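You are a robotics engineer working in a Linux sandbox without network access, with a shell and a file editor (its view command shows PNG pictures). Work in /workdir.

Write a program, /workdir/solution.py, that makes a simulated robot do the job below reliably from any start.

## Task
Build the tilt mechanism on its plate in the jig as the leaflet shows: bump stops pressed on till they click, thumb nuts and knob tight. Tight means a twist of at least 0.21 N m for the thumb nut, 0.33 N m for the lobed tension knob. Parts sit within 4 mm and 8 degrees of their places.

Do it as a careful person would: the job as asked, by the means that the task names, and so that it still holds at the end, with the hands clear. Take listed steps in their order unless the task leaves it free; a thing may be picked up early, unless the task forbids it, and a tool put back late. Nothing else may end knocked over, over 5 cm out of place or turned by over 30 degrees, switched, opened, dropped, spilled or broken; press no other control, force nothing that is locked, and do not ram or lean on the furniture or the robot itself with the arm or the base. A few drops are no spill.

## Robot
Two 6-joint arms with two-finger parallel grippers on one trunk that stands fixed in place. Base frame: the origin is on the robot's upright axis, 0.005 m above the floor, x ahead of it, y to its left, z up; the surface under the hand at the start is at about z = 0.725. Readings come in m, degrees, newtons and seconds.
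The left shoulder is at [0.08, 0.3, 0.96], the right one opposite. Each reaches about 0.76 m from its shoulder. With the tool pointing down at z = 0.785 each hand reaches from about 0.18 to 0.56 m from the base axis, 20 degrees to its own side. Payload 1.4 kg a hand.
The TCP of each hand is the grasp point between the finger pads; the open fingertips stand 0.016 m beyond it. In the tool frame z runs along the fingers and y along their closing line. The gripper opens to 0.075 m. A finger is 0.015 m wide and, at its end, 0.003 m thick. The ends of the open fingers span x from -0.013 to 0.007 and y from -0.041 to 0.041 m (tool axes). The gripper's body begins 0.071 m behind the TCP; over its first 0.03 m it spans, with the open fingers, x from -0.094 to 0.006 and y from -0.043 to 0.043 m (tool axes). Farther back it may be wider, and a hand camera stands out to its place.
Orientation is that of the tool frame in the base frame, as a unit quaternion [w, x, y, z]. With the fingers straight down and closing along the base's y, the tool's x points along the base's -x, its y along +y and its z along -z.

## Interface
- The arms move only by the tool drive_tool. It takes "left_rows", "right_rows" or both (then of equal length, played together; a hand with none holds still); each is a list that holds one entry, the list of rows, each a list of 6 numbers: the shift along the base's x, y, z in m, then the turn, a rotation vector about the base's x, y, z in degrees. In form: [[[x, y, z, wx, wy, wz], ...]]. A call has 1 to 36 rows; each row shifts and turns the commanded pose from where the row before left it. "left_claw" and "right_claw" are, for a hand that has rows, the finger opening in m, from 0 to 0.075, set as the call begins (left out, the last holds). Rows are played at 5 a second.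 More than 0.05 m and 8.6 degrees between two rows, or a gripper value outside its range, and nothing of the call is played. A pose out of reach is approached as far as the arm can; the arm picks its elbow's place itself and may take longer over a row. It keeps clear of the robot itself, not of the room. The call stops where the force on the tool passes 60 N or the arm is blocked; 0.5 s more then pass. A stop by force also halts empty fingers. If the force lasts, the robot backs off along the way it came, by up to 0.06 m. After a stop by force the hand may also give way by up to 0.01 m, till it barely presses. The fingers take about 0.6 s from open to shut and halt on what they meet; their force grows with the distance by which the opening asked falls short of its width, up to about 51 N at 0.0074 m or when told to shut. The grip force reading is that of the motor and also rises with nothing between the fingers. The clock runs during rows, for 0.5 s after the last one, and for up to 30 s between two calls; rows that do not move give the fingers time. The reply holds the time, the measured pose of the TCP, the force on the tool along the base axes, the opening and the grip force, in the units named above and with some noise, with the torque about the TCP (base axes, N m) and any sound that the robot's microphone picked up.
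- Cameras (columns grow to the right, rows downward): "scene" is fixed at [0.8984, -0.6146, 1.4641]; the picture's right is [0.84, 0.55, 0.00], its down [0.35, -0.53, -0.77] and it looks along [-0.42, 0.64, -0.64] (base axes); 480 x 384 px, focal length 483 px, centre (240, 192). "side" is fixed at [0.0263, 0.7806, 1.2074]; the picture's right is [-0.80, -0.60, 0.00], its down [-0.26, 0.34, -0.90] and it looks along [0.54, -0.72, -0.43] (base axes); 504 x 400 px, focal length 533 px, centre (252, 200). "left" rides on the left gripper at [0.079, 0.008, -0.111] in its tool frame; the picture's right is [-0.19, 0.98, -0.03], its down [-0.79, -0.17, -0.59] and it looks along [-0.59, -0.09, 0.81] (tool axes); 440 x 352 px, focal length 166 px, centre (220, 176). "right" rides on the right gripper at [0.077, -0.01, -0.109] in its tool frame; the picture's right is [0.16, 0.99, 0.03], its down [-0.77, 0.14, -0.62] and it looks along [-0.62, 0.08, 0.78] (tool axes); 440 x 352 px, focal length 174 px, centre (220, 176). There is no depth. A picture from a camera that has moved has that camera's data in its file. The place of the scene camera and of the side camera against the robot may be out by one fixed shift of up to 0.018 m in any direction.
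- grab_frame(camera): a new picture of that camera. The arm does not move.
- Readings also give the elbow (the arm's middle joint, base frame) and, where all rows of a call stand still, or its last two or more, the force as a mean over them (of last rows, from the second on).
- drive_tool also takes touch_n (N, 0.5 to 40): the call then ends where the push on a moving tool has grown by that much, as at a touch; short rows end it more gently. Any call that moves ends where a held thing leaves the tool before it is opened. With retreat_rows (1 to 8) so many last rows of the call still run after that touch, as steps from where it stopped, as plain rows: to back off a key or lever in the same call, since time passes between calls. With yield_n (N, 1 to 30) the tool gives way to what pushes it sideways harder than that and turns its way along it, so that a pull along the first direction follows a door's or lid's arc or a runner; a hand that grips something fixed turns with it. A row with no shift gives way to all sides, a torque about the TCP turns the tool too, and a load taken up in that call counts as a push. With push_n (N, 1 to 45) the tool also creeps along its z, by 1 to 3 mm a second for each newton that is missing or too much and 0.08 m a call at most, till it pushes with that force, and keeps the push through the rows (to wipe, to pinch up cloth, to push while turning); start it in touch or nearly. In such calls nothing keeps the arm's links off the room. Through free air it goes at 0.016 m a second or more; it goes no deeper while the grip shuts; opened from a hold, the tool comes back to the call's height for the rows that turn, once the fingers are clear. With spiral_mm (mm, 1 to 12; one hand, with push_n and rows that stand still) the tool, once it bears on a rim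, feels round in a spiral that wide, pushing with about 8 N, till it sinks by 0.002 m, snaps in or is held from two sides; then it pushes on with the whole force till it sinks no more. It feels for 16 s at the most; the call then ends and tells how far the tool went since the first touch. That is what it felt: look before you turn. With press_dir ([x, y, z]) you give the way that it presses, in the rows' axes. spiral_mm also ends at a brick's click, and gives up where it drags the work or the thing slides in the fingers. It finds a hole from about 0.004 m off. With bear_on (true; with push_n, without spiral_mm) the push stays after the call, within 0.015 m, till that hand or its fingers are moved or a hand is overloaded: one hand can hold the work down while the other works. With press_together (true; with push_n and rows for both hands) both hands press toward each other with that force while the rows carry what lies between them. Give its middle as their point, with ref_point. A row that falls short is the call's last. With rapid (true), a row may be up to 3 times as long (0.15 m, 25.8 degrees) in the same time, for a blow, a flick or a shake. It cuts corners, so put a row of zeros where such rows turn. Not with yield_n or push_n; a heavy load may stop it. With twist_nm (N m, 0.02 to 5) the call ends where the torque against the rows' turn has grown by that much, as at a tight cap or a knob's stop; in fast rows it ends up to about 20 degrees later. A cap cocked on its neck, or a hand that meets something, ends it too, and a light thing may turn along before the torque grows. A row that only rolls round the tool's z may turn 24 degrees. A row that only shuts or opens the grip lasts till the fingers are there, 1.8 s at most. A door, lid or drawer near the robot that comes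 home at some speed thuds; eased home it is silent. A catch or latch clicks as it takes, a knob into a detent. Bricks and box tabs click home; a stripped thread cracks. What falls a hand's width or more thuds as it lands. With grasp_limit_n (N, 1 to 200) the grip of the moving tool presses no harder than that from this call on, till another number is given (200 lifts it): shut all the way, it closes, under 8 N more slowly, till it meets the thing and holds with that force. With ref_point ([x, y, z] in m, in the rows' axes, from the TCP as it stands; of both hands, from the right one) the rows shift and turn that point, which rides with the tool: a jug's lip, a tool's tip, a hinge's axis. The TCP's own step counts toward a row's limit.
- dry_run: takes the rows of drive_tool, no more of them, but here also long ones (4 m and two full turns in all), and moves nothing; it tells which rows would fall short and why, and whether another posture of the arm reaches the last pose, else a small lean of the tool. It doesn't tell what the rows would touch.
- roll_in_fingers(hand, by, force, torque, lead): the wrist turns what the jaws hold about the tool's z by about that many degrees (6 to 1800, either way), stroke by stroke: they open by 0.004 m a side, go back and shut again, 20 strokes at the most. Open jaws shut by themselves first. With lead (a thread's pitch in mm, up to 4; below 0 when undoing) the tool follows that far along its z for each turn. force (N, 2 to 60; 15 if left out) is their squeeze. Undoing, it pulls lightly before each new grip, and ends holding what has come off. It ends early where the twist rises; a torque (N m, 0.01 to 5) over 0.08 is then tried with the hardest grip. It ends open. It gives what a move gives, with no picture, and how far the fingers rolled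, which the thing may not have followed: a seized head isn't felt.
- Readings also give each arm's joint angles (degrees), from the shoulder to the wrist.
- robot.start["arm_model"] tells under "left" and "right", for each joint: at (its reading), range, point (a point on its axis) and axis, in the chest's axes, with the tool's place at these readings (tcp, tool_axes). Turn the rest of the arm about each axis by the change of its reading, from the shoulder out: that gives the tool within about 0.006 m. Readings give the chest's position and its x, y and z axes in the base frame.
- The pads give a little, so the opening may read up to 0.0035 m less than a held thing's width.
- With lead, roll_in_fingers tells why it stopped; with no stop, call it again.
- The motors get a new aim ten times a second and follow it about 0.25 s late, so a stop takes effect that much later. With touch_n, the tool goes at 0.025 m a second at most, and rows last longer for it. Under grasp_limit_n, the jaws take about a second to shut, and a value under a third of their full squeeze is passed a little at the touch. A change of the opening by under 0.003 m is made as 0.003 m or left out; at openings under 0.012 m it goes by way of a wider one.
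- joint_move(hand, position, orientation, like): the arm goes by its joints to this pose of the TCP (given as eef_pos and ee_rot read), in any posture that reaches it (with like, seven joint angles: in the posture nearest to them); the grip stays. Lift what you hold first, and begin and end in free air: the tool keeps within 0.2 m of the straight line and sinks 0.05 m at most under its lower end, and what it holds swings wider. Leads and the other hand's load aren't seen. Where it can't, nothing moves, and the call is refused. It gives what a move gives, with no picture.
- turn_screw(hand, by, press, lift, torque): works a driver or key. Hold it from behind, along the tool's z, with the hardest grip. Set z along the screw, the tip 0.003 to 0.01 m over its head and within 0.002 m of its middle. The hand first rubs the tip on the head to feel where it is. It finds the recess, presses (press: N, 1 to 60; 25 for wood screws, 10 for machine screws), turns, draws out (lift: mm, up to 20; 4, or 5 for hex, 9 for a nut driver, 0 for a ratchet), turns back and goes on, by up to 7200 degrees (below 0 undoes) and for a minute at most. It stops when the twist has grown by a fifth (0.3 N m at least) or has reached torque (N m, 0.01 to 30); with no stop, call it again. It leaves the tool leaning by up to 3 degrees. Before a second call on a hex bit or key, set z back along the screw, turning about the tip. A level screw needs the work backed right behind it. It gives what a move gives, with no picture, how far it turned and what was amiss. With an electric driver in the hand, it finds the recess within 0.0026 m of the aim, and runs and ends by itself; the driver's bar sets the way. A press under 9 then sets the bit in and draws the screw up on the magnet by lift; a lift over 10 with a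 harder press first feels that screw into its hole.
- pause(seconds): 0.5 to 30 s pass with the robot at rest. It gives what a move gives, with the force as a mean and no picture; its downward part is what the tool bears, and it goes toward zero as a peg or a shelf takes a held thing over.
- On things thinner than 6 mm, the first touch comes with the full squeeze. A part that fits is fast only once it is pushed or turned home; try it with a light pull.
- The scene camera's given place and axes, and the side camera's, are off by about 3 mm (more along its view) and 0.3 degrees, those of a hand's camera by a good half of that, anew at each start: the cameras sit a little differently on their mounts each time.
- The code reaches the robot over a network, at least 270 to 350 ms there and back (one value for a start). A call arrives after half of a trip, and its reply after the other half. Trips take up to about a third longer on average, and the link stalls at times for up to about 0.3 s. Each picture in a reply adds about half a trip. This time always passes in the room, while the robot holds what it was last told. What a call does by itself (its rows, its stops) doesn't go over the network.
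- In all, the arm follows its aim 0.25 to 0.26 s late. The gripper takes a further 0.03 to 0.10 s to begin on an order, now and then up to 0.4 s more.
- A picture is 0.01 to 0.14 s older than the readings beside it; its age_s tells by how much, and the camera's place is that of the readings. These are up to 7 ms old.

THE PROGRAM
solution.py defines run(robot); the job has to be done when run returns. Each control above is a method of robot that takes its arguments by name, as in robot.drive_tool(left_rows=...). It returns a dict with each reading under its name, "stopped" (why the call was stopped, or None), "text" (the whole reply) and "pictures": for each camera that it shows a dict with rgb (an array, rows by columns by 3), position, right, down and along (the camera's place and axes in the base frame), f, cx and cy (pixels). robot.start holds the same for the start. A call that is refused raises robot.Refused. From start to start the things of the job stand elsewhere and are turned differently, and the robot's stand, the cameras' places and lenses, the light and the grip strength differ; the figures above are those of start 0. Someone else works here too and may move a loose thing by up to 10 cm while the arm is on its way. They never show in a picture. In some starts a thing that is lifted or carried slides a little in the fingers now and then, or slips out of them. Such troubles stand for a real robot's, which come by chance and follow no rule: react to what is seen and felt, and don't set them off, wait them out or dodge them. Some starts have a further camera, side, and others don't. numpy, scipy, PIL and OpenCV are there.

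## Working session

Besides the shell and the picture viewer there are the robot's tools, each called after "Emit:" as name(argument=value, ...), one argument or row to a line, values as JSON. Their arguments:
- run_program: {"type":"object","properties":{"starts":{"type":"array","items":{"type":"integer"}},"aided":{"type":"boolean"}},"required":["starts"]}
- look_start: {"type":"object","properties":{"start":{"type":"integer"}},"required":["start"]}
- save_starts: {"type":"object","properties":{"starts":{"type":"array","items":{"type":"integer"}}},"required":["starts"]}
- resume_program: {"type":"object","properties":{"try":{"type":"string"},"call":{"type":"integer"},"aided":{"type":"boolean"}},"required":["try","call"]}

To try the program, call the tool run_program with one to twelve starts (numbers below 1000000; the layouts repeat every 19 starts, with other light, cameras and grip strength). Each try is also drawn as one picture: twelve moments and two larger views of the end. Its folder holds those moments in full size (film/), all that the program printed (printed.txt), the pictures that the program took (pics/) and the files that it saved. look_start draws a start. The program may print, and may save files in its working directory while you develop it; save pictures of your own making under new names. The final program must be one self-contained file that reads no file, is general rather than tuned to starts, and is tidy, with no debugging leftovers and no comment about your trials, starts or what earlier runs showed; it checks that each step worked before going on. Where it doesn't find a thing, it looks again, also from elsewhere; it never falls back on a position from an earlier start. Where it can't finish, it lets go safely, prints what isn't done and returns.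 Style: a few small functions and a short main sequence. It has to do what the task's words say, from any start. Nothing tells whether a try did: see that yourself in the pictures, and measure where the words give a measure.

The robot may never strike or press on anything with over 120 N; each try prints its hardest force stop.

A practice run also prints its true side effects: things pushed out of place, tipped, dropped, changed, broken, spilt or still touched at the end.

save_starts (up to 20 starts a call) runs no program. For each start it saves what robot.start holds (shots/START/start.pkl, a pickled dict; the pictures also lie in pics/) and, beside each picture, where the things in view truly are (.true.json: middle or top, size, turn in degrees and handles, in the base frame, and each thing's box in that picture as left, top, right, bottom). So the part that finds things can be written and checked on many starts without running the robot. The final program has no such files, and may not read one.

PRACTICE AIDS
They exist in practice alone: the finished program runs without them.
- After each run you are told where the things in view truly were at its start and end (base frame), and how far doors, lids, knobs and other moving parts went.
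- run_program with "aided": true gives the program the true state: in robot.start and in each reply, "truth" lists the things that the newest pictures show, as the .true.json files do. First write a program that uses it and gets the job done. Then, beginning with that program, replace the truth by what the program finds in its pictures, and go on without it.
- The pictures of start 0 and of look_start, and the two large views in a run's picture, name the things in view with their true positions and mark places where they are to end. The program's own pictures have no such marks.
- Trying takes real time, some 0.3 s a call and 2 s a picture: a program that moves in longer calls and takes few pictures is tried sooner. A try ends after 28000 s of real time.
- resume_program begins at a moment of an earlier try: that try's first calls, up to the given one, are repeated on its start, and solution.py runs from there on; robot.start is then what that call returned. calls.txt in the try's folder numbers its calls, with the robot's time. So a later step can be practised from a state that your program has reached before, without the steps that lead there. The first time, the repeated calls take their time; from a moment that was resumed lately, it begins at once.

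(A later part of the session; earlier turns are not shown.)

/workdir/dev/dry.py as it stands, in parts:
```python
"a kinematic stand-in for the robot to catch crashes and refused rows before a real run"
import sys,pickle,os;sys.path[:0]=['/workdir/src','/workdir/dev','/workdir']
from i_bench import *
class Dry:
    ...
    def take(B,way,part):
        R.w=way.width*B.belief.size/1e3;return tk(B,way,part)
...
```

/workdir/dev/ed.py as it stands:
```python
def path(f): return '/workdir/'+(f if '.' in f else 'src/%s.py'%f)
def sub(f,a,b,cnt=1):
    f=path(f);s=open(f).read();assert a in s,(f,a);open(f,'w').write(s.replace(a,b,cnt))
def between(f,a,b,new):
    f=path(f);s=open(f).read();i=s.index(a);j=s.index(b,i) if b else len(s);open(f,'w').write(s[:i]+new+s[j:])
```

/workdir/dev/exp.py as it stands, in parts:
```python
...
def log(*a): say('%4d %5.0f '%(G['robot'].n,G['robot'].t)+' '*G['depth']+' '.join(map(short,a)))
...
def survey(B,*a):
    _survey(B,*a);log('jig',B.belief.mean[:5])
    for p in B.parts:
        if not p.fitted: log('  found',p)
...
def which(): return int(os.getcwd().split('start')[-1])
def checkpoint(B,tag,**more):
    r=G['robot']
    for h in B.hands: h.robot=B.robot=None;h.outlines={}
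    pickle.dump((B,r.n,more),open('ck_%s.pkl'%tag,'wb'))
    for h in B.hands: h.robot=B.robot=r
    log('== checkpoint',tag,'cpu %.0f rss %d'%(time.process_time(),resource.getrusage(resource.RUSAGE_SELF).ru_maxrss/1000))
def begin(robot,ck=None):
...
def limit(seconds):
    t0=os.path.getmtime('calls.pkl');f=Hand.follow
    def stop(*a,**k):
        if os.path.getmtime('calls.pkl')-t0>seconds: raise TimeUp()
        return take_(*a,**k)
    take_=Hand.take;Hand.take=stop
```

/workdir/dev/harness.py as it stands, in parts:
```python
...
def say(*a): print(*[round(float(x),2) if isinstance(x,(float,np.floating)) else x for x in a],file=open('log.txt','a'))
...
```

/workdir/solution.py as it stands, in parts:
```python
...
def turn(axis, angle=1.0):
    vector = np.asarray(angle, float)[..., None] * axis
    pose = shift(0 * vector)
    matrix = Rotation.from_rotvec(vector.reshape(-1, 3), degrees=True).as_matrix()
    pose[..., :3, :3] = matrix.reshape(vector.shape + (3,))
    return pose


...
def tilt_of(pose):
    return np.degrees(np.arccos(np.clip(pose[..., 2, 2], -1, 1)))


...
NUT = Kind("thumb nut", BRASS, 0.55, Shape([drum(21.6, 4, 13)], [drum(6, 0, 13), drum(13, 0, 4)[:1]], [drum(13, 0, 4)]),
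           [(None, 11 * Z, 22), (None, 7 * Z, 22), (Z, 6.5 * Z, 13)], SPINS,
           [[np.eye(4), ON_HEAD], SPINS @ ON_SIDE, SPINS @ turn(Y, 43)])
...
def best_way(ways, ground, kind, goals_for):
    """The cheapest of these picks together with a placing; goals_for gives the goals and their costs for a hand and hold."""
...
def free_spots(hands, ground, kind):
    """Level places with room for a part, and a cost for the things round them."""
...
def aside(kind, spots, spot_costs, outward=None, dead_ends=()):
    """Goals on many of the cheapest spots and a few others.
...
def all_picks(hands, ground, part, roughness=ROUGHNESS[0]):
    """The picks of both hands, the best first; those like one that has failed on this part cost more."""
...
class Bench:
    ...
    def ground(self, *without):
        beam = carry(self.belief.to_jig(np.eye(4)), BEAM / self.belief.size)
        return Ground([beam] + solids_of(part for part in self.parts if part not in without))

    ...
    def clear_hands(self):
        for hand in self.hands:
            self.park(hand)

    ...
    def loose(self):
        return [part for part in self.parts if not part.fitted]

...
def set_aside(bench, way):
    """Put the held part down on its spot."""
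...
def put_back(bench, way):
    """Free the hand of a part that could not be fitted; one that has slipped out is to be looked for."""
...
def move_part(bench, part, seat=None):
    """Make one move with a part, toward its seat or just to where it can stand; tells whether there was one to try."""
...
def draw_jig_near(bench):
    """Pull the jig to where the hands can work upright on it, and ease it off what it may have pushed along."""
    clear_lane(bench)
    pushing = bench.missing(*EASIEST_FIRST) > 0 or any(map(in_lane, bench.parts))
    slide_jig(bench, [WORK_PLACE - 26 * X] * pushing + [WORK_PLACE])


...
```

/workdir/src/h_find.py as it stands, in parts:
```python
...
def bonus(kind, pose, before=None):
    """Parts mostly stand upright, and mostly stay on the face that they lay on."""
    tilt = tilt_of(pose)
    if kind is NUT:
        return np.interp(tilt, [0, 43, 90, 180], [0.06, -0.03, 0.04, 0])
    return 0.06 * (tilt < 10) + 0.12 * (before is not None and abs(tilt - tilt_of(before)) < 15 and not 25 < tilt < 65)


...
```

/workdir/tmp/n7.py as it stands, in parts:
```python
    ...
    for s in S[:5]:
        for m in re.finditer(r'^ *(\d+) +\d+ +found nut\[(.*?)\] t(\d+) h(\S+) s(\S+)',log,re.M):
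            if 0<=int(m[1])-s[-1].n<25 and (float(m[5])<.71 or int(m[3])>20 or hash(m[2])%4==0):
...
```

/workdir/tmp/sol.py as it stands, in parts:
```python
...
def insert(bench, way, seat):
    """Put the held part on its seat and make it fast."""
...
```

View /workdir/tmp/a.png

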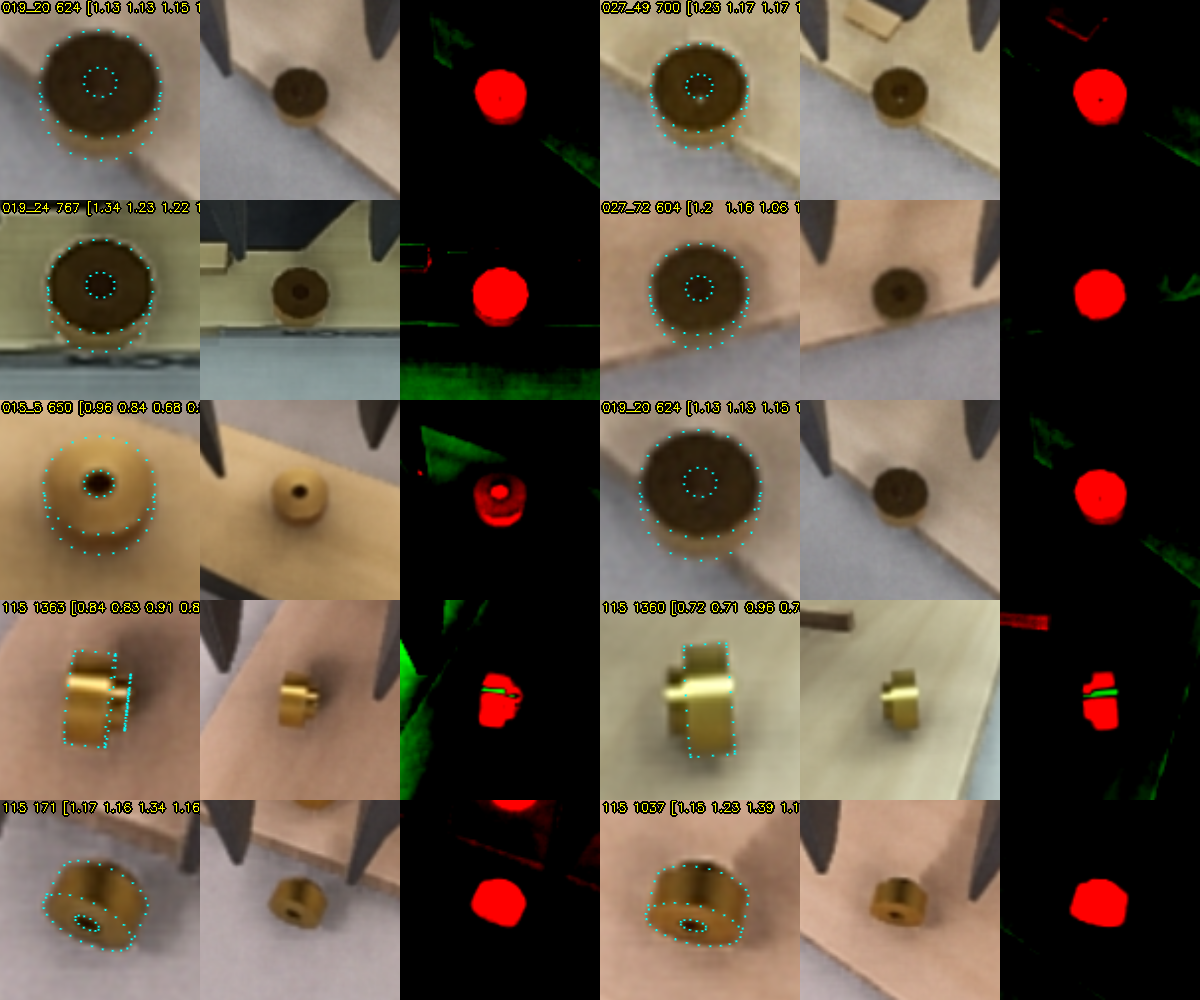

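```bash
cd /workdir && python3 - <<'E'
import sys;sys.path.insert(0,'dev')
from ed import *
sub('h_find','[0.06, -0.03, 0.04, 0]','[0.06, -0.03, 0.02, 0]')
E
cat src/g_plan.py
```

```text
from f_hand import *
# ---------------------------------------------------------------- choosing how to move a part

PAD = 8 * Z
LEANS, HEADINGS = np.r_[-40:44:4., 44:66:2.], np.arange(-180, 180, 12.)
ATTITUDES = tool_pose(0 * Z, *np.meshgrid(HEADINGS, LEANS)).reshape(-1, 4, 4)
Way = namedtuple("Way", "cost hand grasp width hold goal", defaults=[np.inf] + [None] * 5)
# How far the closing fingers swivel a part, and how far their pads sit off its middle; a set is used if those before give no fair way.
ROUGHNESS = [[(0, 0)], [(0, -4), (0, 4), (-20, 0), (20, 0)], [(angle, offset) for angle in (0, -20, 20, -38, 38) for offset in (-8, -4, 0, 6)]]


def cheapest(ways):
    return min(ways, key=lambda way: way.cost, default=Way())


def lean_of(tool):
    return 180 - tilt_of(tool)


def grasps(kind, pose):
    """For each grip the tool poses round a part, and the width that they meet."""
    for line, point, width in kind.grips:
        axis, headings, slant = pose[:3, :3] @ (Z if line is None else line), HEADINGS, np.eye(4)
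        if line is None and abs(axis[2]) < 0.99:
            headings = heading_of(axis) + np.array([0, 180])
        elif line is not None:
            headings, slant = heading_of(axis) + np.array([90, -90]), turn(unit(np.cross(axis, Z)), np.degrees(np.arcsin(axis[2].clip(-1, 1))))
        if tilt_of(slant) < 40:
            tools = tool_pose(0 * Z, *np.meshgrid(headings, LEANS)).reshape(-1, 4, 4)
            yield shift(carry(pose, point)) @ slant @ tools @ shift(-PAD), width


def strain(hand, tools):
    """What speaks against these tool poses for the arm; infinite where they or the room above them are out of reach."""
    slack, elbow = np.minimum(hand.slack(tools), hand.slack(raised(tools, 40)) + 2), hand.angles(tools)[..., 2]
    return np.where(slack < 4, np.inf, np.maximum(25 - slack, 0) ** 2 / 200 + np.maximum(65 - elbow, 0) ** 2 / 700)


def clearance(hand, ground, tools, gap):
    """How far the hand could sink from these poses, and a cost for things that stand close by."""
    tips, rest = hand.points(gap)
    room = np.minimum(ground.headroom(tools, tips, 1) - 1.5, ground.headroom(tools, rest, 3) - 2)
    near = [ground.headroom(tools, points, margin) - np.minimum(room, 0) for points, margin in ((tips, 4), (rest, 9))]
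    return room, np.clip(-near[0] / 3, 0, 1.5) + np.clip(-near[1] / 5, 0, 1.5)


def opening(hand, ground, tool, width):
    """The widest useful opening of the fingers for which there is room at this pose."""
    gaps = width + np.array([24, 18, 12, 8])
    rooms, crowds = np.array([clearance(hand, ground, tool, gap) for gap in gaps]).T
    return gaps[np.argmin(crowds + np.maximum(-rooms, 0) + np.arange(4) / 4)]


def picks(hand, ground, kind, pose, offset):
    """The ways in which a hand can take a part; the pads sit off the middle by the offset, or more on a wide part."""
    ways = []
    for tools, width in grasps(kind, pose):
        tools = shift(offset * max(width / 22, 1) * np.cross(tools[:, :3, 1], Z)) @ tools
        costs = strain(hand, tools) + (lean_of(tools) / 40) ** 2
        tools, costs = tools[costs < np.inf], costs[costs < np.inf]
        room, crowd = clearance(hand, ground, tools, width + 10)
        lifts = np.maximum(-room, 0)
        bites = np.abs(tools[:, 2, :3]) @ [6, 0, 8] - lifts
        costs = costs + crowd + lifts / 5 + 2 * np.maximum(3 - bites, 0)
        ways += [Way(cost, hand, tool, width, inv(tool) @ pose)
                 for cost, tool in zip(costs[bites > 1], raised(tools, lifts)[bites > 1])]
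    return ways


def placing(way, ground, goals, costs, bound):
    """The way with the best of these goals for its part; none if it costs over the bound."""
    tools, best = goals @ inv(way.hold), Way(bound)
    costs = way.cost + costs + strain(way.hand, tools) + (lean_of(tools) / 40) ** 2 + np.where(lean_of(tools) > 72, np.inf, 0)
    for some in np.array_split(np.argsort(costs), len(costs) // 60 + 1)[:12]:
        if costs[some[0]] < best.cost:
            rooms, crowds = np.array([clearance(way.hand, ground, tools[some], way.width + more) for more in (0, 8)]).swapaxes(0, 1)
            totals = np.where(rooms.min(0) < -1, np.inf, costs[some] + crowds.mean(0))
            if totals.min() < best.cost:
                best = way._replace(cost=totals.min(), goal=goals[some[totals.argmin()]])
    return best


def best_way(ways, ground, kind, goals_for):
    """The cheapest of these picks together with a placing; goals_for gives the goals and their costs for a hand and hold."""
    best, tried = Way(), set()
    for way in ways:
        likeness = way.hand, way.width, *(way.hold[:3, 2:] if kind.round else way.hold).round(1).ravel()
        if way.cost < best.cost and likeness not in tried:
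            tried.add(likeness)
            goals, costs = goals_for(way.hand, way.hold)
            if len(goals):
                best = cheapest([best, placing(way, ground, goals, costs, best.cost)])
    return best


def stroke(hand, ground, seat):
    """The longest run of poses through which the upright tool can turn a threaded part clockwise, by whole lobes if it has any."""
    _, point, width = seat.kind.grips[0]
    place = carry(seat.pose, point + PAD + 3 * Z)
    tools = tool_pose(place, heading_of(place - hand.shoulder) + np.arange(120, -121, -6), np.zeros(41))
    free = (hand.slack(tools) > 5) & (hand.angles(tools)[:, 2] > 45) & (clearance(hand, ground, tools, width + 12)[1] < 1)
    runs = [run[free[run]] for run in np.split(np.arange(41), np.flatnonzero(~free))]
    run = max(runs, key=len)
    return tools[run if seat.kind.round else run[:(len(run) - 1) // 10 * 10 + 1]]


def poke(hand, ground, place):
    """A nearly upright pose with the shut fingertips on this place, in which a hard push loads the wrist least."""
    tools = shift(place) @ ATTITUDES[lean_of(ATTITUDES) < 5] @ shift(-16.5 * Z)
    loads = np.array([np.abs(pressing(hand.side, angles)[3:]).max() for angles in hand.angles(tools)])
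    room, crowd = clearance(hand, ground, tools, 0)
    return tools[np.argmin(strain(hand, tools) + crowd + np.maximum(-room, 0) + 20 * loads)]


def onto(seat, ground):
    """Goals on a seat.

    The tool had better stand upright, and must do so to turn a thread, which also takes a long stroke.
    The cover tips in the fingers unless they close along its length.
    """
    goals, strokes = seat.pose @ seat.kind.twins, {}
    most_lean = 9 if seat.kind in TORQUES else 42

    def goals_for(hand, hold):
        leans = lean_of(goals @ inv(hold)) / most_lean
        costs = np.where(leans < 1, 8 * leans ** 2, np.inf) + (seat.kind is COVER) * 12 * hold[1, 0] ** 2
        if seat.kind not in TORQUES:
            return goals, costs
        if hand not in strokes:
            strokes[hand] = len(stroke(hand, ground, seat))
        return goals, costs + ((18 / strokes[hand]) ** 4 if strokes[hand] > 9 else np.inf)
    return goals_for


def free_spots(hands, ground, kind):
    """Level places with room for a part, and a cost for the things round them."""
    spots = plan_points(np.arange(-320, 200, 15.), np.arange(-440, 440, 15.), 0).reshape(-1, 3)
    spots[:, 2] = ground.height(spots)
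    radius = int(kind.size[:2].max() / 2)
    free = (ground.height(spots, radius + 14) == ground.height(spots, -radius - 8)) & np.isin(spots[:, 2], (0, TABLE))
    ahead = place_of(hands[0].belief.to_base(shift(spots)))[:, 0]
    by_lever = (np.abs(spots[:, 0] - 110) < 55 + radius) & (np.abs(spots[:, 1] - 56) < 35 + radius)
    spots = spots[free & ~by_lever & (ahead > 250) & (ahead < 560)]
    crowd = sum(np.clip(ground.height(spots, radius + more) - spots[:, 2], 0, 30) / 50 for more in (25, 45))
    return spots, crowd + 3 * (spots[:, 2] < 0)


def ease(hand, ground, places, lean):
    """What speaks against reaching out to these places with the tool at this lean."""
    tools = tool_pose(places + 20 * Z, heading_of(places - hand.shoulder), lean + 0 * places[:, 0])
    return strain(hand, tools) + np.clip(-clearance(hand, ground, tools, 30)[0], 0, 2 + lean / 10)


def aside(kind, spots, spot_costs, outward=None, dead_ends=()):
    """Goals on many of the cheapest spots and a few others.

    The part stands there, or else it lies unlike in the dead ends and with its top against the spot's outward direction.
    """
    some = np.argsort(spot_costs)[np.unique((np.linspace(0, 0.99, 80) ** 2 * len(spots)).astype(int))]
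    lying = outward is not None
    ups = (kind.rests[kind.rests[:, 2, 2] < 0.5] if lying else kind.twins)[:, 2, :3]
    ups = np.unique(carry(kind.twins[:len(SPINS)], ups).reshape(-1, 3).round(4), axis=0)

    def goals_for(hand, hold):
        poses = ATTITUDES @ hold
        off = np.degrees(np.arccos((poses[:, 2, :3] @ ups.T).max(1).clip(-1, 1)))
        off = np.minimum(off, np.abs(tilt_of(poses) - 90)) if lying and kind.round else off
        poses, off = kind.set_down(poses[off < kind.sway]), off[off < kind.sway]
        drops = np.maximum(1 - carry(poses @ inv(hold), np.concatenate(hand.points(20)))[..., 2].min(1), 0)
        poses, costs = raised(poses, drops), 3 * (off / kind.sway) ** 2 + np.where(drops < 1 + 4 * lying, drops / 2, np.inf)
        costs = spot_costs[some, None] + costs + sum(20 * likeness_of(poses, end) for end in dead_ends)
        if lying:
            facing = outward[some] @ poses[:, :3, 2].T
            costs = costs + 8 * (1 - np.abs(facing) if kind.reversible else 1 + facing) + 25 * (tilt_of(poses) > 135)
        return (shift(spots[some])[:, None] @ poses).reshape(-1, 4, 4), costs.ravel()
    return goals_for


def likeness_of(poses, other):
    return np.exp(-np.sum((poses - other)[..., :3, :3] ** 2, (-1, -2)))


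def all_picks(hands, ground, part, roughness=ROUGHNESS[0]):
    """The picks of both hands, the best first; those like one that has failed on this part cost more."""
    ways = []
    for angle, offset in roughness:
        pose = shift(part.middle) @ turn(Z, angle) @ shift(-part.middle) @ part.pose
        for way in sum((picks(hand, ground, part.kind, pose, offset) for hand in hands), []):
            doubt = abs(angle) / 15 + (offset / 4) ** 2 + sum(2.5 * likeness_of(way.grasp, failure) for failure in part.failures)
            ways.append(way._replace(cost=way.cost + doubt))
    return sorted(ways, key=lambda way: way.cost)


def upright_way(hands, rest, part, seat, ways):
    """The best of these picks that ends on the seat, or else where the part stands better; tells also which of the two."""
    direct = best_way(ways, rest, part.kind, onto(seat, rest)) if seat else Way()
    if direct.cost < 6 or part.kind in (COVER, LEVER, PIN) or not ways:
        return direct, True
    spots, costs = free_spots(hands, rest, part.kind)
    at_seat = [best_way(all_picks([hand], rest, Part(part.kind, seat.pose)), rest, part.kind, onto(seat, rest)).cost
               if seat else 0 for hand in hands]
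    onward = np.min([ease(hand, rest, spots, 0) + cost for hand, cost in zip(hands, at_seat)], 0) - min(*at_seat, 99)
    standing = best_way(ways, rest, part.kind, aside(part.kind, spots, costs + onward.clip(0, 12)))
    return (direct, True) if direct.cost < standing.cost + 4 + 2 * part.moves else (standing, False)


def lying_way(hands, rest, part, seat, ways):
    """The best of these picks that lays the part down so that the next move can stand it up."""
    spots, costs = free_spots(hands, rest, part.kind)
    eases = np.array([ease(hand, rest, spots, 48) for hand in hands])
    outward, tried = unit((spots - np.array([hand.shoulder for hand in hands])[eases.argmin(0)]) * [1, 1, 0]), []
    for _ in range(6):
        goals_for = aside(part.kind, spots, costs + 2 * eases.min(0).clip(0, 12), outward, [way.goal for way in tried])
        way = best_way(ways, rest, part.kind, goals_for)
        laid = Part(part.kind, way.goal)
        if not way.hand or upright_way(hands, rest, laid, seat, all_picks(hands, rest, laid))[0].hand:
            return way
        tried.append(way)
    return tried[part.moves % 6]


def raking_way(hands, rest, part):
    """From which pose to which the nearer hand, rolled on its side to reach farthest, can rake in a part that lies far off."""
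    hand = min(hands, key=lambda hand: norm(part.middle - hand.shoulder))
    outward = (part.middle - hand.shoulder) * [1, 1, 0]
    tools = np.array([tool_pose(part.middle + beyond * unit(outward), heading_of(outward) - roll / 6, lean) @ turn(Z, roll)
                      for beyond, lean, roll in product(range(5, -20, -5), range(56, 76, 2), (90, -90))])
    tools = raised(tools, -Ground(part.solids).headroom(tools, hand.points(0)[0], 0))
    for tool in tools[(hand.slack(tools) > 0) & (norm(outward) > 680)]:
        sweep = shift(np.outer(np.arange(0, -91, -15), unit(outward))) @ tool
        if clearance(hand, rest, sweep, 0)[0].min() > 0:
            return Way(0, hand, sweep[0], goal=sweep[-1])
    return Way()


def plan(hands, rest, part, seat=None):
    """The next move of a part toward its seat, and whether it ends there. With no seat, the part is only to be stood up."""
    plans = []
    for roughness, fair_cost in zip(ROUGHNESS, (8, 25, np.inf)):
        ways = all_picks(hands, rest, part, roughness)
        way, last = upright_way(hands, rest, part, seat, ways)
        if not way.hand and not last:
            way = lying_way(hands, rest, part, seat, ways)
        plans.append((way, last))
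        if way.cost < fair_cost:
            break
    return min(plans, key=lambda pair: pair[0].cost)
```

```bash
cd /workdir && (ALL=1 N=1 timeout 570 python3 dev/fe.py '015_start5' '015_start1' '015_start12' '015_start36' '027_*' 030_start115 2>&1 | sed -E 's/^([^ ]+ [0-9]+s).*(nut:[^;]*;).*/\1 \2/' | cut -c1-200)
```

```text
015_start1@54 20s nut:99,92?,91,72?;
015_start12@54 25s nut:111,108,93?,88?;
015_start36@54 34s nut:113?,100,93?,88;
015_start5@54 26s nut:80,76,64?,62?;
027_start39@54 20s nut:108,96,94,92;
027_start41@54 22s nut:120,103,103,103;
027_start42@54 20s nut:112,108,94,94;
027_start44@54 20s nut:114,107,102,85;
027_start46@54 32s nut:122,118,115,114;
027_start48@54 20s nut:112,102,96,73;
027_start49@54 30s nut:114,106,106,102;
027_start56@54 28s nut:120,116,116,111;
027_start72@54 21s nut:86,82,81,79;
027_start74@54 30s nut:108,99,92,88;
030_start115@56 4s nut:109;
```

```bash
cd /workdir && cat > dev/main_031.py <<'E'
import sys;sys.path.insert(0,'/workdir/dev')
from exp import *
def lay(B,part,angle):
    rest=B.ground(part);spots,costs=free_spots(B.hands,rest,NUT)
    way=best_way(all_picks(B.hands,rest,part),rest,NUT,aside(NUT,spots,costs,np.tile(turn(Z,angle)[:3,0],(len(spots),1))))
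    log('LAY',angle,way)
    if way.hand:
        try: take(B,way,part);set_aside(B,way)
        except Failed:
            if way.hand.part: put_back(B,way)
def run(robot):
    B=begin(robot);limit(3300)
    nuts=lambda:[p for p in B.loose() if p.kind is NUT]
    try:
        B.survey();checkpoint(B,'survey')
        draw_jig_near(B)
        B.survey();checkpoint(B,'pulled')
        sway,NUT.sway=NUT.sway,5
        for p,a in zip(nuts(),(0,90,200)): lay(B,p,a+which()%3*20)
        NUT.sway=sway;B.stale=True
        for _ in range(14):
            if B.stale: B.survey()
            odd=[p for p in nuts() if tilt_of(p.pose)>20]
            if not any(move_part(B,p) for p in odd): break
        B.survey();checkpoint(B,'end')
        B.clear_hands()
    except BaseException: say(traceback.format_exc())
E
cp dev/main_031.py solution.py; timeout 500 python3 dev/dry.py 3 2>&1 | tail -5 | cut -c1-200; head -20 dev/dry.py
```

```text
"a kinematic stand-in for the robot to catch crashes and refused rows before a real run"
import sys,pickle,os;sys.path[:0]=['/workdir/src','/workdir/dev','/workdir']
from i_bench import *
class Dry:
    class Refused(Exception): pass
    def __init__(s,i):
        s.start=pickle.load(open(f'/workdir/shots/{i}/start.pkl','rb'));s.T={};s.M={};s.g={};s.t=0
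        for h in('left','right'):
            w,x,y,z=s.start[h+'_ee_rot'];T=shift(1e3*np.array(s.start[h+'_eef_pos']));T[:3,:3]=Rotation.from_quat([x,y,z,w]).as_matrix();s.T[h]=T;s.M[h]=inv(T)@camera_pose(s.start['pictures'][h]);s.g[h]=.075
    def reply(s):
        r=dict(s.start,t=s.t,stopped=None,text='')
        for h,T in s.T.items(): r[h+'_eef_pos']=place_of(T)/1e3;r[h+'_ee_rot']=np.roll(Rotation.from_matrix(T[:3,:3]).as_quat(),1);r[h+'_gripper_width']=s.g[h]
        return r
    def drive_tool(s,**k):
        for h in s.T:
            for r in k.get(h+'_rows',[[]])[0]:
                r=np.array(r);assert norm(r[:3])<=.05 and norm(r[3:])<=8.6,r
                s.T[h]=stepped(s.T[h],r*[1e3,1e3,1e3,1,1,1]);s.t+=.2;q=joint_angles(h,s.T[h])
                if np.minimum(q-JOINT_LOW,JOINT_HIGH-q).min()<-2: print('limit',h,q.round(),place_of(s.T[h]).round())
            s.g[h]=k.get(h+'_claw',s.g[h]) or getattr(s,'w',.012)
```

Emit:
run_program(
  starts=[115,1,5,23,46,72],
)

```text
start 115: the program ran to its end; ended at 1011 s after 476 calls; force stops 0; side effects: none; picture: runs/031_start115/film.png
truly, at the start (base frame, m): saddle bush middle [0.549, 0.166, 0.752], turned 137.0 degrees; saddle bush middle [0.423, 0.182, 0.752], turned -71.0 degrees; pivot pin middle [0.481, 0.292, 0.759], turned 94.0 degrees; height lever rod middle [0.541, 0.35, 0.759], turned -86.0 degrees; spacer sleeve middle [0.492, 0.203, 0.756], turned -3.0 degrees; spacer sleeve middle [0.5, 0.159, 0.756], turned -175.0 degrees; spacer sleeve middle [0.692, 0.024, 0.756], turned -56.0 degrees; spacer sleeve middle [0.704, -0.084, 0.756], turned -104.0 degrees; mechanism cover middle [0.552, -0.248, 0.767], turned 92.0 degrees; tension spring middle [0.649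, 0.051, 0.76], turned -95.0 degrees; thrust disc middle [0.635, -0.196, 0.751], turned -86.0 degrees; bump stop middle [0.647, 0.311, 0.749], turned -69.0 degrees; bump stop middle [0.54, 0.266, 0.749], turned -106.0 degrees; thumb nut middle [0.438, -0.177, 0.748], turned 10.0 degrees; thumb nut middle [0.46, -0.147, 0.748], turned 126.0 degrees; thumb nut middle [0.425, -0.318, 0.74], turned 95.0 degrees
truly, at the end (base frame, m): saddle bush middle [0.423, 0.147, 0.752], turned 133.0 degrees; saddle bush middle [0.298, 0.172, 0.752], turned -75.0 degrees; pivot pin middle [0.365, 0.278, 0.759], turned 90.0 degrees; height lever rod middle [0.428, 0.332, 0.759], turned -90.0 degrees; spacer sleeve middle [0.369, 0.189, 0.756], turned -7.0 degrees; spacer sleeve middle [0.373, 0.144, 0.756], turned -179.0 degrees; spacer sleeve middle [0.556, -0.005, 0.756], turned -61.0 degrees; spacer sleeve middle [0.56, -0.113, 0.756], turned -108.0 degrees; mechanism cover middle [0.397, -0.266, 0.767], turned 88.0 degrees; tension spring middle [0.515, 0.025, 0.76], turned -99.0 degrees; thrust disc middle [0.483, -0.22, 0.751], turned -90.0 degrees; bump stop middle [0.323, -0.284, 0.751], turned 146.0 degrees; bump stop middle [0.324, 0.149, 0.751], turned -93.0 degrees; thumb nut middle [0.288, -0.187, 0.748], turned 6.0 degrees; thumb nut middle [0.491, -0.356, 0.748], turned -76.0 degrees; thumb nut middle [0.31, -0.03, 0.748], turned -129.0 degrees

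start 1: the program ran to its end; ended at 1145 s after 543 calls; force stops 0; side effects: none; picture: runs/031_start1/film.png
truly, at the start (base frame, m): saddle bush middle [0.549, 0.166, 0.752], turned 137.0 degrees; saddle bush middle [0.423, 0.182, 0.752], turned -71.0 degrees; pivot pin middle [0.481, 0.292, 0.759], turned 94.0 degrees; small spring middle [0.567, 0.196, 0.749], turned -120.0 degrees; height lever rod middle [0.541, 0.35, 0.759], turned -86.0 degrees; spacer sleeve middle [0.492, 0.203, 0.756], turned -3.0 degrees; spacer sleeve middle [0.5, 0.159, 0.756], turned -175.0 degrees; spacer sleeve middle [0.692, 0.024, 0.756], turned -56.0 degrees; spacer sleeve middle [0.704, -0.084, 0.756], turned -104.0 degrees; mechanism cover middle [0.552, -0.248, 0.767], turned 92.0 degrees; tension spring middle [0.649, 0.051, 0.76], turned -95.0 degrees; thrust disc middle [0.635, -0.196, 0.751], turned -86.0 degrees; bump stop middle [0.647, 0.311, 0.749], turned -69.0 degrees; bump stop middle [0.54, 0.266, 0.749], turned -106.0 degrees; thumb nut middle [0.438, -0.177, 0.748], turned 10.0 degrees; thumb nut middle [0.46, -0.147, 0.748], turned 126.0 degrees
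truly, at the end (base frame, m): saddle bush middle [0.422, 0.161, 0.752], turned 137.0 degrees; saddle bush middle [0.296, 0.177, 0.752], turned -71.0 degrees; pivot pin middle [0.354, 0.287, 0.759], turned 94.0 degrees; small spring middle [0.44, 0.19, 0.749], turned -120.0 degrees; height lever rod middle [0.415, 0.345, 0.759], turned -87.0 degrees; spacer sleeve middle [0.364, 0.198, 0.756], turned -3.0 degrees; spacer sleeve middle [0.372, 0.154, 0.756], turned -175.0 degrees; spacer sleeve middle [0.564, 0.018, 0.756], turned -57.0 degrees; spacer sleeve middle [0.576, -0.09, 0.756], turned -104.0 degrees; mechanism cover middle [0.439, -0.215, 0.767], turned 76.0 degrees; tension spring middle [0.521, 0.045, 0.76], turned -95.0 degrees; thrust disc middle [0.505, -0.201, 0.751], turned -177.0 degrees; bump stop middle [0.351, -0.289, 0.751], turned 151.0 degrees; bump stop middle [0.3, 0.328, 0.751], turned 124.0 degrees; thumb nut middle [0.334, -0.219, 0.748], turned 142.0 degrees; thumb nut middle [0.34, -0.139, 0.748], turned 111.0 degrees
Trying anew: the thumb nut lies otherwise than thought.
Trying anew: the thumb nut lies otherwise than thought.
Trying anew: the thumb nut lies otherwise than thought.

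start 5: the program ran to its end; ended at 941 s after 440 calls; force stops 0; side effects: none; picture: runs/031_start5/film.png
truly, at the start (base frame, m): saddle bush middle [0.606, 0.326, 0.753], turned 104.0 degrees; saddle bush middle [0.457, 0.221, 0.753], turned 92.0 degrees; pivot pin middle [0.448, 0.343, 0.76], turned -88.0 degrees; small spring middle [0.402, 0.261, 0.749], turned -111.0 degrees; height lever rod middle [0.513, 0.403, 0.76], turned -88.0 degrees; spacer sleeve middle [0.635, 0.316, 0.756], turned 75.0 degrees; spacer sleeve middle [0.366, 0.153, 0.745], turned 7.0 degrees; spacer sleeve middle [0.656, -0.004, 0.756], turned 110.0 degrees; spacer sleeve middle [0.566, -0.125, 0.756], turned -102.0 degrees; mechanism cover middle [0.497, -0.231, 0.768], turned 124.0 degrees; tension spring middle [0.651, -0.089, 0.761], turned -152.0 degrees; thrust disc middle [0.6, -0.18, 0.752], turned -88.0 degrees; bump stop middle [0.399, 0.214, 0.75], turned 174.0 degrees; bump stop middle [0.392, 0.178, 0.75], turned -128.0 degrees; thumb nut middle [0.387, 0.094, 0.748], turned 57.0 degrees; thumb nut middle [0.372, -0.166, 0.736], turned 87.0 degrees
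truly, at the end (base frame, m): saddle bush middle [0.528, 0.278, 0.753], turned 102.0 degrees; saddle bush middle [0.375, 0.178, 0.753], turned 90.0 degrees; pivot pin middle [0.371, 0.3, 0.76], turned -89.0 degrees; small spring middle [0.322, 0.219, 0.749], turned -113.0 degrees; height lever rod middle [0.438, 0.358, 0.76], turned -90.0 degrees; spacer sleeve middle [0.556, 0.267, 0.756], turned 73.0 degrees; spacer sleeve middle [0.439, 0.181, 0.756], turned -31.0 degrees; spacer sleeve middle [0.567, -0.054, 0.756], turned 108.0 degrees; spacer sleeve middle [0.473, -0.171, 0.756], turned -104.0 degrees; mechanism cover middle [0.401, -0.275, 0.768], turned 122.0 degrees; tension spring middle [0.559, -0.138, 0.761], turned -154.0 degrees; thrust disc middle [0.505, -0.227, 0.752], turned -89.0 degrees; bump stop middle [0.317, 0.254, 0.752], turned 95.0 degrees; bump stop middle [0.316, 0.148, 0.752], turned -104.0 degrees; thumb nut middle [0.318, -0.028, 0.748], turned -81.0 degrees; thumb nut middle [0.326, -0.317, 0.748], turned -52.0 degrees

start 23: the program ran to its end; ended at 1121 s after 525 calls; force stops 0; side effects: none; picture: runs/031_start23/film.png
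truly, at the start (base frame, m): saddle bush middle [0.427, 0.203, 0.752], turned 29.0 degrees; saddle bush middle [0.403, 0.155, 0.752], turned -93.0 degrees; pivot pin middle [0.47, 0.3, 0.76], turned -90.0 degrees; small spring middle [0.407, 0.086, 0.749], turned 146.0 degrees; height lever rod middle [0.536, 0.356, 0.76], turned -90.0 degrees; spacer sleeve middle [0.377, 0.238, 0.745], turned 29.0 degrees; spacer sleeve middle [0.531, 0.188, 0.756], turned -46.0 degrees; spacer sleeve middle [0.66, 0.184, 0.756], turned 113.0 degrees; spacer sleeve middle [0.621, -0.054, 0.756], turned 167.0 degrees; mechanism cover middle [0.494, -0.239, 0.768], turned 96.0 degrees; tension spring middle [0.646, 0.08, 0.761], turned -90.0 degrees; thrust disc middle [0.598, -0.219, 0.751], turned -90.0 degrees; bump stop middle [0.442, 0.152, 0.749], turned -159.0 degrees; bump stop middle [0.628, 0.268, 0.749], turned 101.0 degrees; thumb nut middle [0.399, -0.161, 0.748], turned 67.0 degrees; thumb nut middle [0.381, -0.027, 0.739], turned -135.0 degrees
truly, at the end (base frame, m): saddle bush middle [0.324, 0.198, 0.752], turned 29.0 degrees; saddle bush middle [0.3, 0.15, 0.752], turned -93.0 degrees; pivot pin middle [0.368, 0.294, 0.76], turned -90.0 degrees; small spring middle [0.303, 0.081, 0.749], turned 145.0 degrees; height lever rod middle [0.435, 0.35, 0.76], turned -90.0 degrees; spacer sleeve middle [0.314, 0.029, 0.756], turned 77.0 degrees; spacer sleeve middle [0.427, 0.181, 0.756], turned -47.0 degrees; spacer sleeve middle [0.557, 0.176, 0.756], turned 113.0 degrees; spacer sleeve middle [0.516, -0.062, 0.756], turned 166.0 degrees; mechanism cover middle [0.387, -0.245, 0.768], turned 96.0 degrees; tension spring middle [0.542, 0.072, 0.761], turned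 -91.0 degrees; thrust disc middle [0.492, -0.226, 0.751], turned -90.0 degrees; bump stop middle [0.311, -0.356, 0.752], turned -55.0 degrees; bump stop middle [0.311, 0.248, 0.752], turned -104.0 degrees; thumb nut middle [0.502, -0.37, 0.748], turned -131.0 degrees; thumb nut middle [0.312, -0.251, 0.748], turned 41.0 degrees
Trying anew: the bump stop is not where it was.

start 46: the program ran to its end; ended at 1257 s after 560 calls; force stops 0; side effects: none; picture: runs/031_start46/film.png
truly, at the start (base frame, m): saddle bush middle [0.686, 0.198, 0.759], turned 73.0 degrees; saddle bush middle [0.565, 0.167, 0.759], turned 55.0 degrees; pivot pin middle [0.494, 0.227, 0.766], turned 83.0 degrees; small spring middle [0.588, 0.195, 0.755], turned -179.0 degrees; height lever rod middle [0.565, 0.274, 0.766], turned -97.0 degrees; spacer sleeve middle [0.474, 0.084, 0.762], turned -154.0 degrees; spacer sleeve middle [0.609, 0.21, 0.762], turned 150.0 degrees; spacer sleeve middle [0.677, 0.106, 0.762], turned -20.0 degrees; spacer sleeve middle [0.651, 0.077, 0.762], turned -121.0 degrees; mechanism cover middle [0.469, -0.278, 0.774], turned 81.0 degrees; tension spring middle [0.62, -0.038, 0.767], turned -129.0 degrees; thrust disc middle [0.557, -0.289, 0.758], turned -97.0 degrees; bump stop middle [0.374, -0.004, 0.744], turned -60.0 degrees; bump stop middle [0.71, 0.151, 0.744], turned 29.0 degrees; thumb nut middle [0.379, -0.188, 0.754], turned -173.0 degrees; thumb nut middle [0.383, -0.1, 0.754], turned -122.0 degrees
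truly, at the end (base frame, m): saddle bush middle [0.557, 0.265, 0.759], turned 79.0 degrees; saddle bush middle [0.439, 0.222, 0.759], turned 61.0 degrees; pivot pin middle [0.363, 0.274, 0.766], turned 89.0 degrees; small spring middle [0.459, 0.251, 0.755], turned -173.0 degrees; height lever rod middle [0.428, 0.328, 0.766], turned -91.0 degrees; spacer sleeve middle [0.357, 0.13, 0.762], turned -148.0 degrees; spacer sleeve middle [0.479, 0.269, 0.762], turned 156.0 degrees; spacer sleeve middle [0.556, 0.172, 0.762], turned -14.0 degrees; spacer sleeve middle [0.534, 0.141, 0.762], turned -116.0 degrees; mechanism cover middle [0.388, -0.231, 0.774], turned 87.0 degrees; tension spring middle [0.513, 0.023, 0.767], turned -123.0 degrees; thrust disc middle [0.476, -0.233, 0.758], turned -91.0 degrees; bump stop middle [0.323, 0.2, 0.758], turned -122.0 degrees; bump stop middle [0.71, 0.151, 0.744], turned 29.0 degrees; thumb nut middle [0.311, -0.368, 0.754], turned 27.0 degrees; thumb nut middle [0.284, -0.062, 0.754], turned -116.0 degrees
Trying anew: the bump stop lies otherwise than thought.
Trying anew: the bump stop lies otherwise than thought.
Trying anew: the bump stop lies otherwise than thought.
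Trying anew: the thumb nut is not where it was.

start 72: the program ran to its end; ended at 814 s after 380 calls; force stops 0; side effects: none; picture: runs/031_start72/film.png
truly, at the start (base frame, m): saddle bush middle [0.616, 0.308, 0.743], turned -88.0 degrees; saddle bush middle [0.406, 0.189, 0.743], turned -101.0 degrees; pivot pin middle [0.455, 0.31, 0.75], turned 95.0 degrees; small spring middle [0.646, 0.339, 0.739], turned 148.0 degrees; height lever rod middle [0.515, 0.371, 0.75], turned -85.0 degrees; spacer sleeve middle [0.428, 0.267, 0.747], turned 47.0 degrees; spacer sleeve middle [0.562, 0.324, 0.747], turned 54.0 degrees; spacer sleeve middle [0.629, 0.207, 0.747], turned 16.0 degrees; spacer sleeve middle [0.64, 0.256, 0.747], turned -102.0 degrees; mechanism cover middle [0.539, -0.2, 0.758], turned -78.0 degrees; tension spring middle [0.647, -0.024, 0.751], turned -94.0 degrees; thrust disc middle [0.627, -0.186, 0.742], turned -85.0 degrees; bump stop middle [0.488, 0.211, 0.74], turned 134.0 degrees; bump stop middle [0.4, 0.152, 0.74], turned -64.0 degrees; thumb nut middle [0.439, -0.208, 0.738], turned 119.0 degrees; thumb nut middle [0.698, -0.263, 0.738], turned 165.0 degrees
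truly, at the end (base frame, m): saddle bush middle [0.515, 0.285, 0.743], turned -91.0 degrees; saddle bush middle [0.299, 0.176, 0.743], turned -104.0 degrees; pivot pin middle [0.355, 0.295, 0.75], turned 92.0 degrees; small spring middle [0.546, 0.313, 0.739], turned 145.0 degrees; height lever rod middle [0.417, 0.353, 0.75], turned -88.0 degrees; spacer sleeve middle [0.325, 0.254, 0.747], turned 44.0 degrees; spacer sleeve middle [0.462, 0.303, 0.747], turned 51.0 degrees; spacer sleeve middle [0.523, 0.182, 0.747], turned 13.0 degrees; spacer sleeve middle [0.536, 0.231, 0.747], turned -105.0 degrees; mechanism cover middle [0.411, -0.219, 0.758], turned -81.0 degrees; tension spring middle [0.528, -0.049, 0.751], turned -97.0 degrees; thrust disc middle [0.499, -0.209, 0.742], turned -88.0 degrees; bump stop middle [0.363, 0.192, 0.742], turned -145.0 degrees; bump stop middle [0.37, -0.356, 0.742], turned -78.0 degrees; thumb nut middle [0.567, -0.175, 0.742], turned -3.0 degrees; thumb nut middle [0.5, -0.352, 0.738], turned 141.0 degrees
```

```bash
cd /workdir && cp old/solution_028.py solution.py; for s in 115 1 5 23 46 72; do echo "== $s"; grep -E "LAY|found nut|move_part  nut|FAILED take|> survey|Traceback|Way\(none|< locate" runs/031_start$s/log.txt | awk '/move_part|LAY/{k=2} /locate/{if(k-->0)print;next} /> survey/{k=0} {print}' | sed -E 's/ +/ /g; s/^ ?([0-9]+) [0-9]+ /\1 /; s/\.[0-9]?([] ])/\1/g; s/Way\(.*->/->/; s/found nut/F/; s/< locate \(([0-9.]+) \[[^]]*\]/L\1/; s/> move_part nut/\nM/; s/> survey/\nS/; s/LAY/\nLAY/' | sed -E 's/^[0-9]+ (F|L)/\1/' | tr '\n' ' ' | sed -E 's/ ([0-9]+) +(M|S|LAY)/\n\1 \2/g' | cut -c1-230; echo; done
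```

```text
== 115
0  S  F[ -92 -171 6] t1 h-4 s1.05 F[-135 -290 -5] t1 h-2 s0.93 F[-118 -202 6] t2 h-0 s0.87 F[-142 -350 -1] t89 h-176 s0.63
54 M[-135 -290 -5] t1 h-2 s0.93 L0.99 t0.2) L1.15 t0.5)
132 M[-142 -350 -1] t89 h-176 s0.63 L0.98 t89.4) L1.05 t0.3)
199 S  F[ -92 -171 6] t1 h5 s1.13 F[ -77 -258 6] t1 h8 s1.12 F[ -93 -365 6] t1 h2 s1.09 F[-118 -202 6] t1 h-4 s1.04
253 LAY 20 ->[ 106 -377 11] t90) L1.04 t0.3) L0.93 t89.1)
271 LAY 110 ->[ 98 -59 11] t90) L1.03 t1.0) L0.86 t89.3)
289 LAY 220 ->[-10 231 12] t89) L0.77 t0.5) L0.52 t90.1)
310 S  F[-118 -202 6] t1 h3 s1.02 F[100 -63 10] t89 h-70 s0.72 F[ -2 235 10] t91 h38 s0.71 F[ 99 -381 10] t89 h-158 s0.61
363 M[100 -63 10] t89 h-70 s0.72 L0.92 t89.2) L1.03 t0.4)
384 M[ -2 235 10] t91 h38 s0.71 L0.52 t90.1) L0.70 t0.7)
403 M[ 99 -381 10] t89 h-158 s0.61 L1.03 t89.5) L1.09 t0.4)
422 S  F[-96 -33 6] t1 h2 s1.13 F[ -95 -155 6] t0 h-3 s1.10 F[-118 -202 6] t2 h4 s1.06 F[ 100 -379 7] t1 h3 s1.04 

== 1
0  S  F[ -92 -171 6] t0 h-5 s1.01 F[-134 -290 -5] t0 h0 s0.94 F[-118 -202 6] t1 h-3 s0.89 F[-142 -349 -1] t90 h-179 s0.77
54 M[-134 -290 -5] t0 h0 s0.94 L1.09 t0.5) L1.18 t0.4)
134 M[-142 -349 -1] t90 h-179 s0.77 L0.96 t90.7) L1.14 t0.9)
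246 S  F[-118 -202 6] t1 h-3 s1.10 F[ -92 -172 6] t2 h-2 s1.05 F[ -76 -274 6] t0 h3 s1.04 F[ -94 -382 6] t2 h2 s0.86
300 LAY 20 ->[ 61 -377 11] t87) L0.65 t0.2) 312 ! FAILED take the thumb nut is not between the fingers
312 LAY 110 ->[-97 -14 11] t90) L1.07 t0.2)
331 LAY 220 ->[113 169 12] t90) L0.79 t0.6) L0.57 t0.2)
354 S  F[ -82 -157 6] t1 h-1 s1.05 F[-129 -212 -2] t42 h168 s1.02 F[ -94 -382 6] t2 h-2 s0.79 F[124 187 9] t43 h-151 s0.55
410 M[-129 -212 -2] t42 h168 s1.02 L0.91 t39.0) L1.17 t1.2)
429 M[124 187 9] t43 h-151 s0.55 L0.96 t91.5) 432 ! FAILED take the thumb nut lies otherwise than thought
432 M[121 184 10] t92 h73 s0.96 L0.63 t179.7) 434 ! FAILED take the thumb nut lies otherwise than thought
434 M[122 186 6] t180 h164 s0.63 L0.79 t91.0) 436 ! FAILED take the thumb nut lies otherwise than thought
436 S  F[ -93 -243 6] t1 h-3 s1.18 F[ -82 -157 6] t1 h-2 s1.13 F[ -94 -382 6] t1 h1 s1.04
489 S  F[ -93 -243 6] t2 h1 s1.18 F[ -82 -157 6] t1 h6 s1.16 F[ -94 -382 6] t1 h-3 s0.97 F[121 184 10] t91 h72 s0.73 

== 5
0  S  F[-111 48 5] t1 h3 s0.80 F[-138 -212 -5] t2 h-1 s0.73 F[ -98 -366 6] t2 h-1 s0.66 F[ -54 -361 6] t2 h0 s0.60
54 M[-138 -212 -5] t2 h-1 s0.73 L0.85 t0.5) L0.88 t1.1)
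170 S  F[-95 -19 6] t1 h-9 s1.03 F[-112 48 6 ] t0 h-2 s0.80 F[ -98 -366 6] t2 h-3 s0.63 F[ -53 -360 6] t3 h3 s0.62
224 LAY 40 ->[ 135 -361 11] t90) L0.82 t0.2) L0.78 t90.5)
242 LAY 130 ->[-97 -29 11] t90) L0.46 t0.4) L0.19 t90.3)
260 LAY 240 ->[ -97 -371 11] t89) L0.50 t0.1) L0.25 t89.6)
281 S  F[ 130 -366 10] t91 h-145 s0.55 F[ -53 -360 6 ] t1 h5 s0.90 F[-93 -33 10] t91 h-73 s0.63
343 M[ 130 -366 10] t91 h-145 s0.55 L0.79 t89.8) L0.80 t0.5)
363 M[-93 -33 10] t91 h-73 s0.63 L0.76 t89.4) L0.86 t0.2)
384 S  F[-96 -32 6] t1 h-9 s0.97 F[ -90 -323 6] t0 h2 s0.79 F[ -88 -364 6] t179 h-172 s0.69 F[ -53 -360 6] t1 h5 s0.59 

== 23
0  S  F[ -29 -420 -7] t3 h-3 s1.07 F[-114 -174 6] t2 h-5 s1.04 F[ -90 -235 6] t2 h-2 s1.03 F[-132 -38 -3] t45 h152 s0.99 76 ! FAILED take the bump stop is not where it was
76 S  F[ -28 -420 -6] t2 h2 s1.02 F[-114 -174 6] t2 h-1 s0.94 F[ -90 -235 9] t178 h177 s0.97 F[-132 -38 -3] t46 h151 s0.99
188 M[-132 -38 -3] t46 h151 s0.99 L0.93 t46.7) L1.11 t0.6)
246 S  F[-113 -175 6] t1 h5 s1.05 F[ -94 -305 6] t1 h4 s1.04 F[ -89 -235 6] t1 h-8 s1.00 F[ 82 -414 -5 ] t1 h1 s0.80
300 LAY 40 ->[ 150 -346 11] t88) L1.05 t0.9) L0.92 t89.8)
318 LAY 130 ->[-52 241 11] t88) L0.79 t0.4) L0.57 t88.8)
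339 LAY 240 ->[ 98 154 11] t89) L0.70 t1.2) L0.58 t90.4)
358 S  F[ 81 -413 -6] t3 h-2 s1.03 F[ 98 160 10] t90 h71 s0.96 F[ 145 -353 10] t91 h-144 s0.67 F[-51 234 10] t92 h-69 s0.64
411 M[ 98 160 10] t90 h71 s0.96 L0.62 t90.5) L0.73 t0.5)
431 M[ 145 -353 10] t91 h-144 s0.67 L0.95 t90.1) L1.06 t0.2)
451 M[-51 234 10] t92 h-69 s0.64 L0.62 t89.3) L0.99 t0.3)
471 S  F[-96 -50 6] t2 h0 s1.12 F[ 101 -381 5] t1 h-0 s1.08 F[ -93 -262 6] t2 h5 s1.04 F[ 82 -413 -6] t1 h1 s1.00 

== 46
0  S  F[-158 -251 -5] t1 h3 s1.23 F[ -22 -434 -5] t1 h3 s1.19 F[-109 -152 6] t1 h2 s1.16 F[-115 -59 6] t1 h3 s1.15
57 M[-158 -251 -5] t1 h3 s1.23 L1.18 t0.4) L1.17 t0.3) 97 ! FAILED take the bump stop lies otherwise than thought 99 ! FAILED take the bump stop lies otherwise than thought 101 ! FAILED take the bump stop lies otherwise than thoug
101 S  F[ -22 -434 -5] t2 h-2 s1.21 F[-108 -152 6] t1 h-0 s1.17 F[ -77 -381 6] t1 h0 s1.15 F[-115 -59 6] t0 h-1 s1.00
215 S  F[ 44 -479 -5 ] t1 h3 s1.21 F[-108 -152 6] t1 h-0 s1.19 F[ -77 -380 6] t0 h-1 s1.13 F[-115 -59 6] t0 h0 s1.10
274 LAY 20 ->[ 165 -286 11] t88) L1.12 t1.0) 296 < locate (-0.15 [ 165 -284 10] t90.5)
296 LAY 110 ->[129 -29 11] t88) L1.07 t1.0) L1.02 t90.3)
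316 LAY 220 ->[ -97 -221 12] t88) L0.73 t0.8) L0.56 t88.1)
336 S  F[ 158 -287 10] t90 h-143 s1.07 F[-114 -59 6] t2 h-6 s0.97 F[127 -34 10] t89 h-83 s0.89 F[ -81 -204 10] t91 h72 s0.84
399 M[ 158 -287 10] t90 h-143 s1.07 402 < locate (-0.07 [ 147 -285 11] t88.5) 402 ! FAILED take the thumb nut is not where it was
402 S  F[-114 -59 6] t2 h4 s0.99 F[127 -33 10] t90 h-83 s0.89 F[ -81 -204 10] t92 h72 s0.82
460 M[127 -33 10] t90 h-83 s0.89 L1.03 t90.1) L1.06 t0.1)
480 M[ -81 -204 10] t92 h72 s0.82 L0.68 t86.6) L1.03 t0.2)
498 S  F[-93 -5 6] t1 h1 s1.19 F[ -80 -381 6] t1 h-0 s1.14 F[-114 -59 6] t1 h2 s1.11 F[ 159 -287 10] t90 h-143 s0.95 

== 72
0  S  F[-114 -281 6] t0 h7 s0.88 F[ 157 -321 6] t1 h4 s0.81 F[-101 -361 6] t2 h2 s0.80 F[-106 -240 6] t3 h-4 s0.79
136 S  F[ 157 -321 6] t0 h0 s1.01 F[-105 -240 6] t2 h-7 s0.91 F[-101 -361 6] t3 h3 s0.91 F[-113 -281 6] t0 h-6 s0.77
190 LAY 0 ->[ 151 -380 11] t90) L1.02 t1.2) L0.81 t89.7)
208 LAY 90 ->[ 161 -194 12] t89) L0.40 t1.9) L0.43 t90.4)
226 LAY 200 ->[-101 -321 11] t86) L0.64 t0.3) L0.44 t1.1)
244 S  F[-113 -282 6 ] t1 h-5 s0.83 F[ 144 -383 10] t90 h180 s0.65
303 M[ 144 -383 10] t90 h180 s0.65 L0.89 t89.6) L1.02 t0.2)
323 S  F[ 84 -382 6] t1 h2 s0.88 F[-113 -281 6] t0 h-5 s0.84 F[ 162 -201 10] t91 h-95 s0.65 F[ -90 -315 6] t179 h-167 s0.76 
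```

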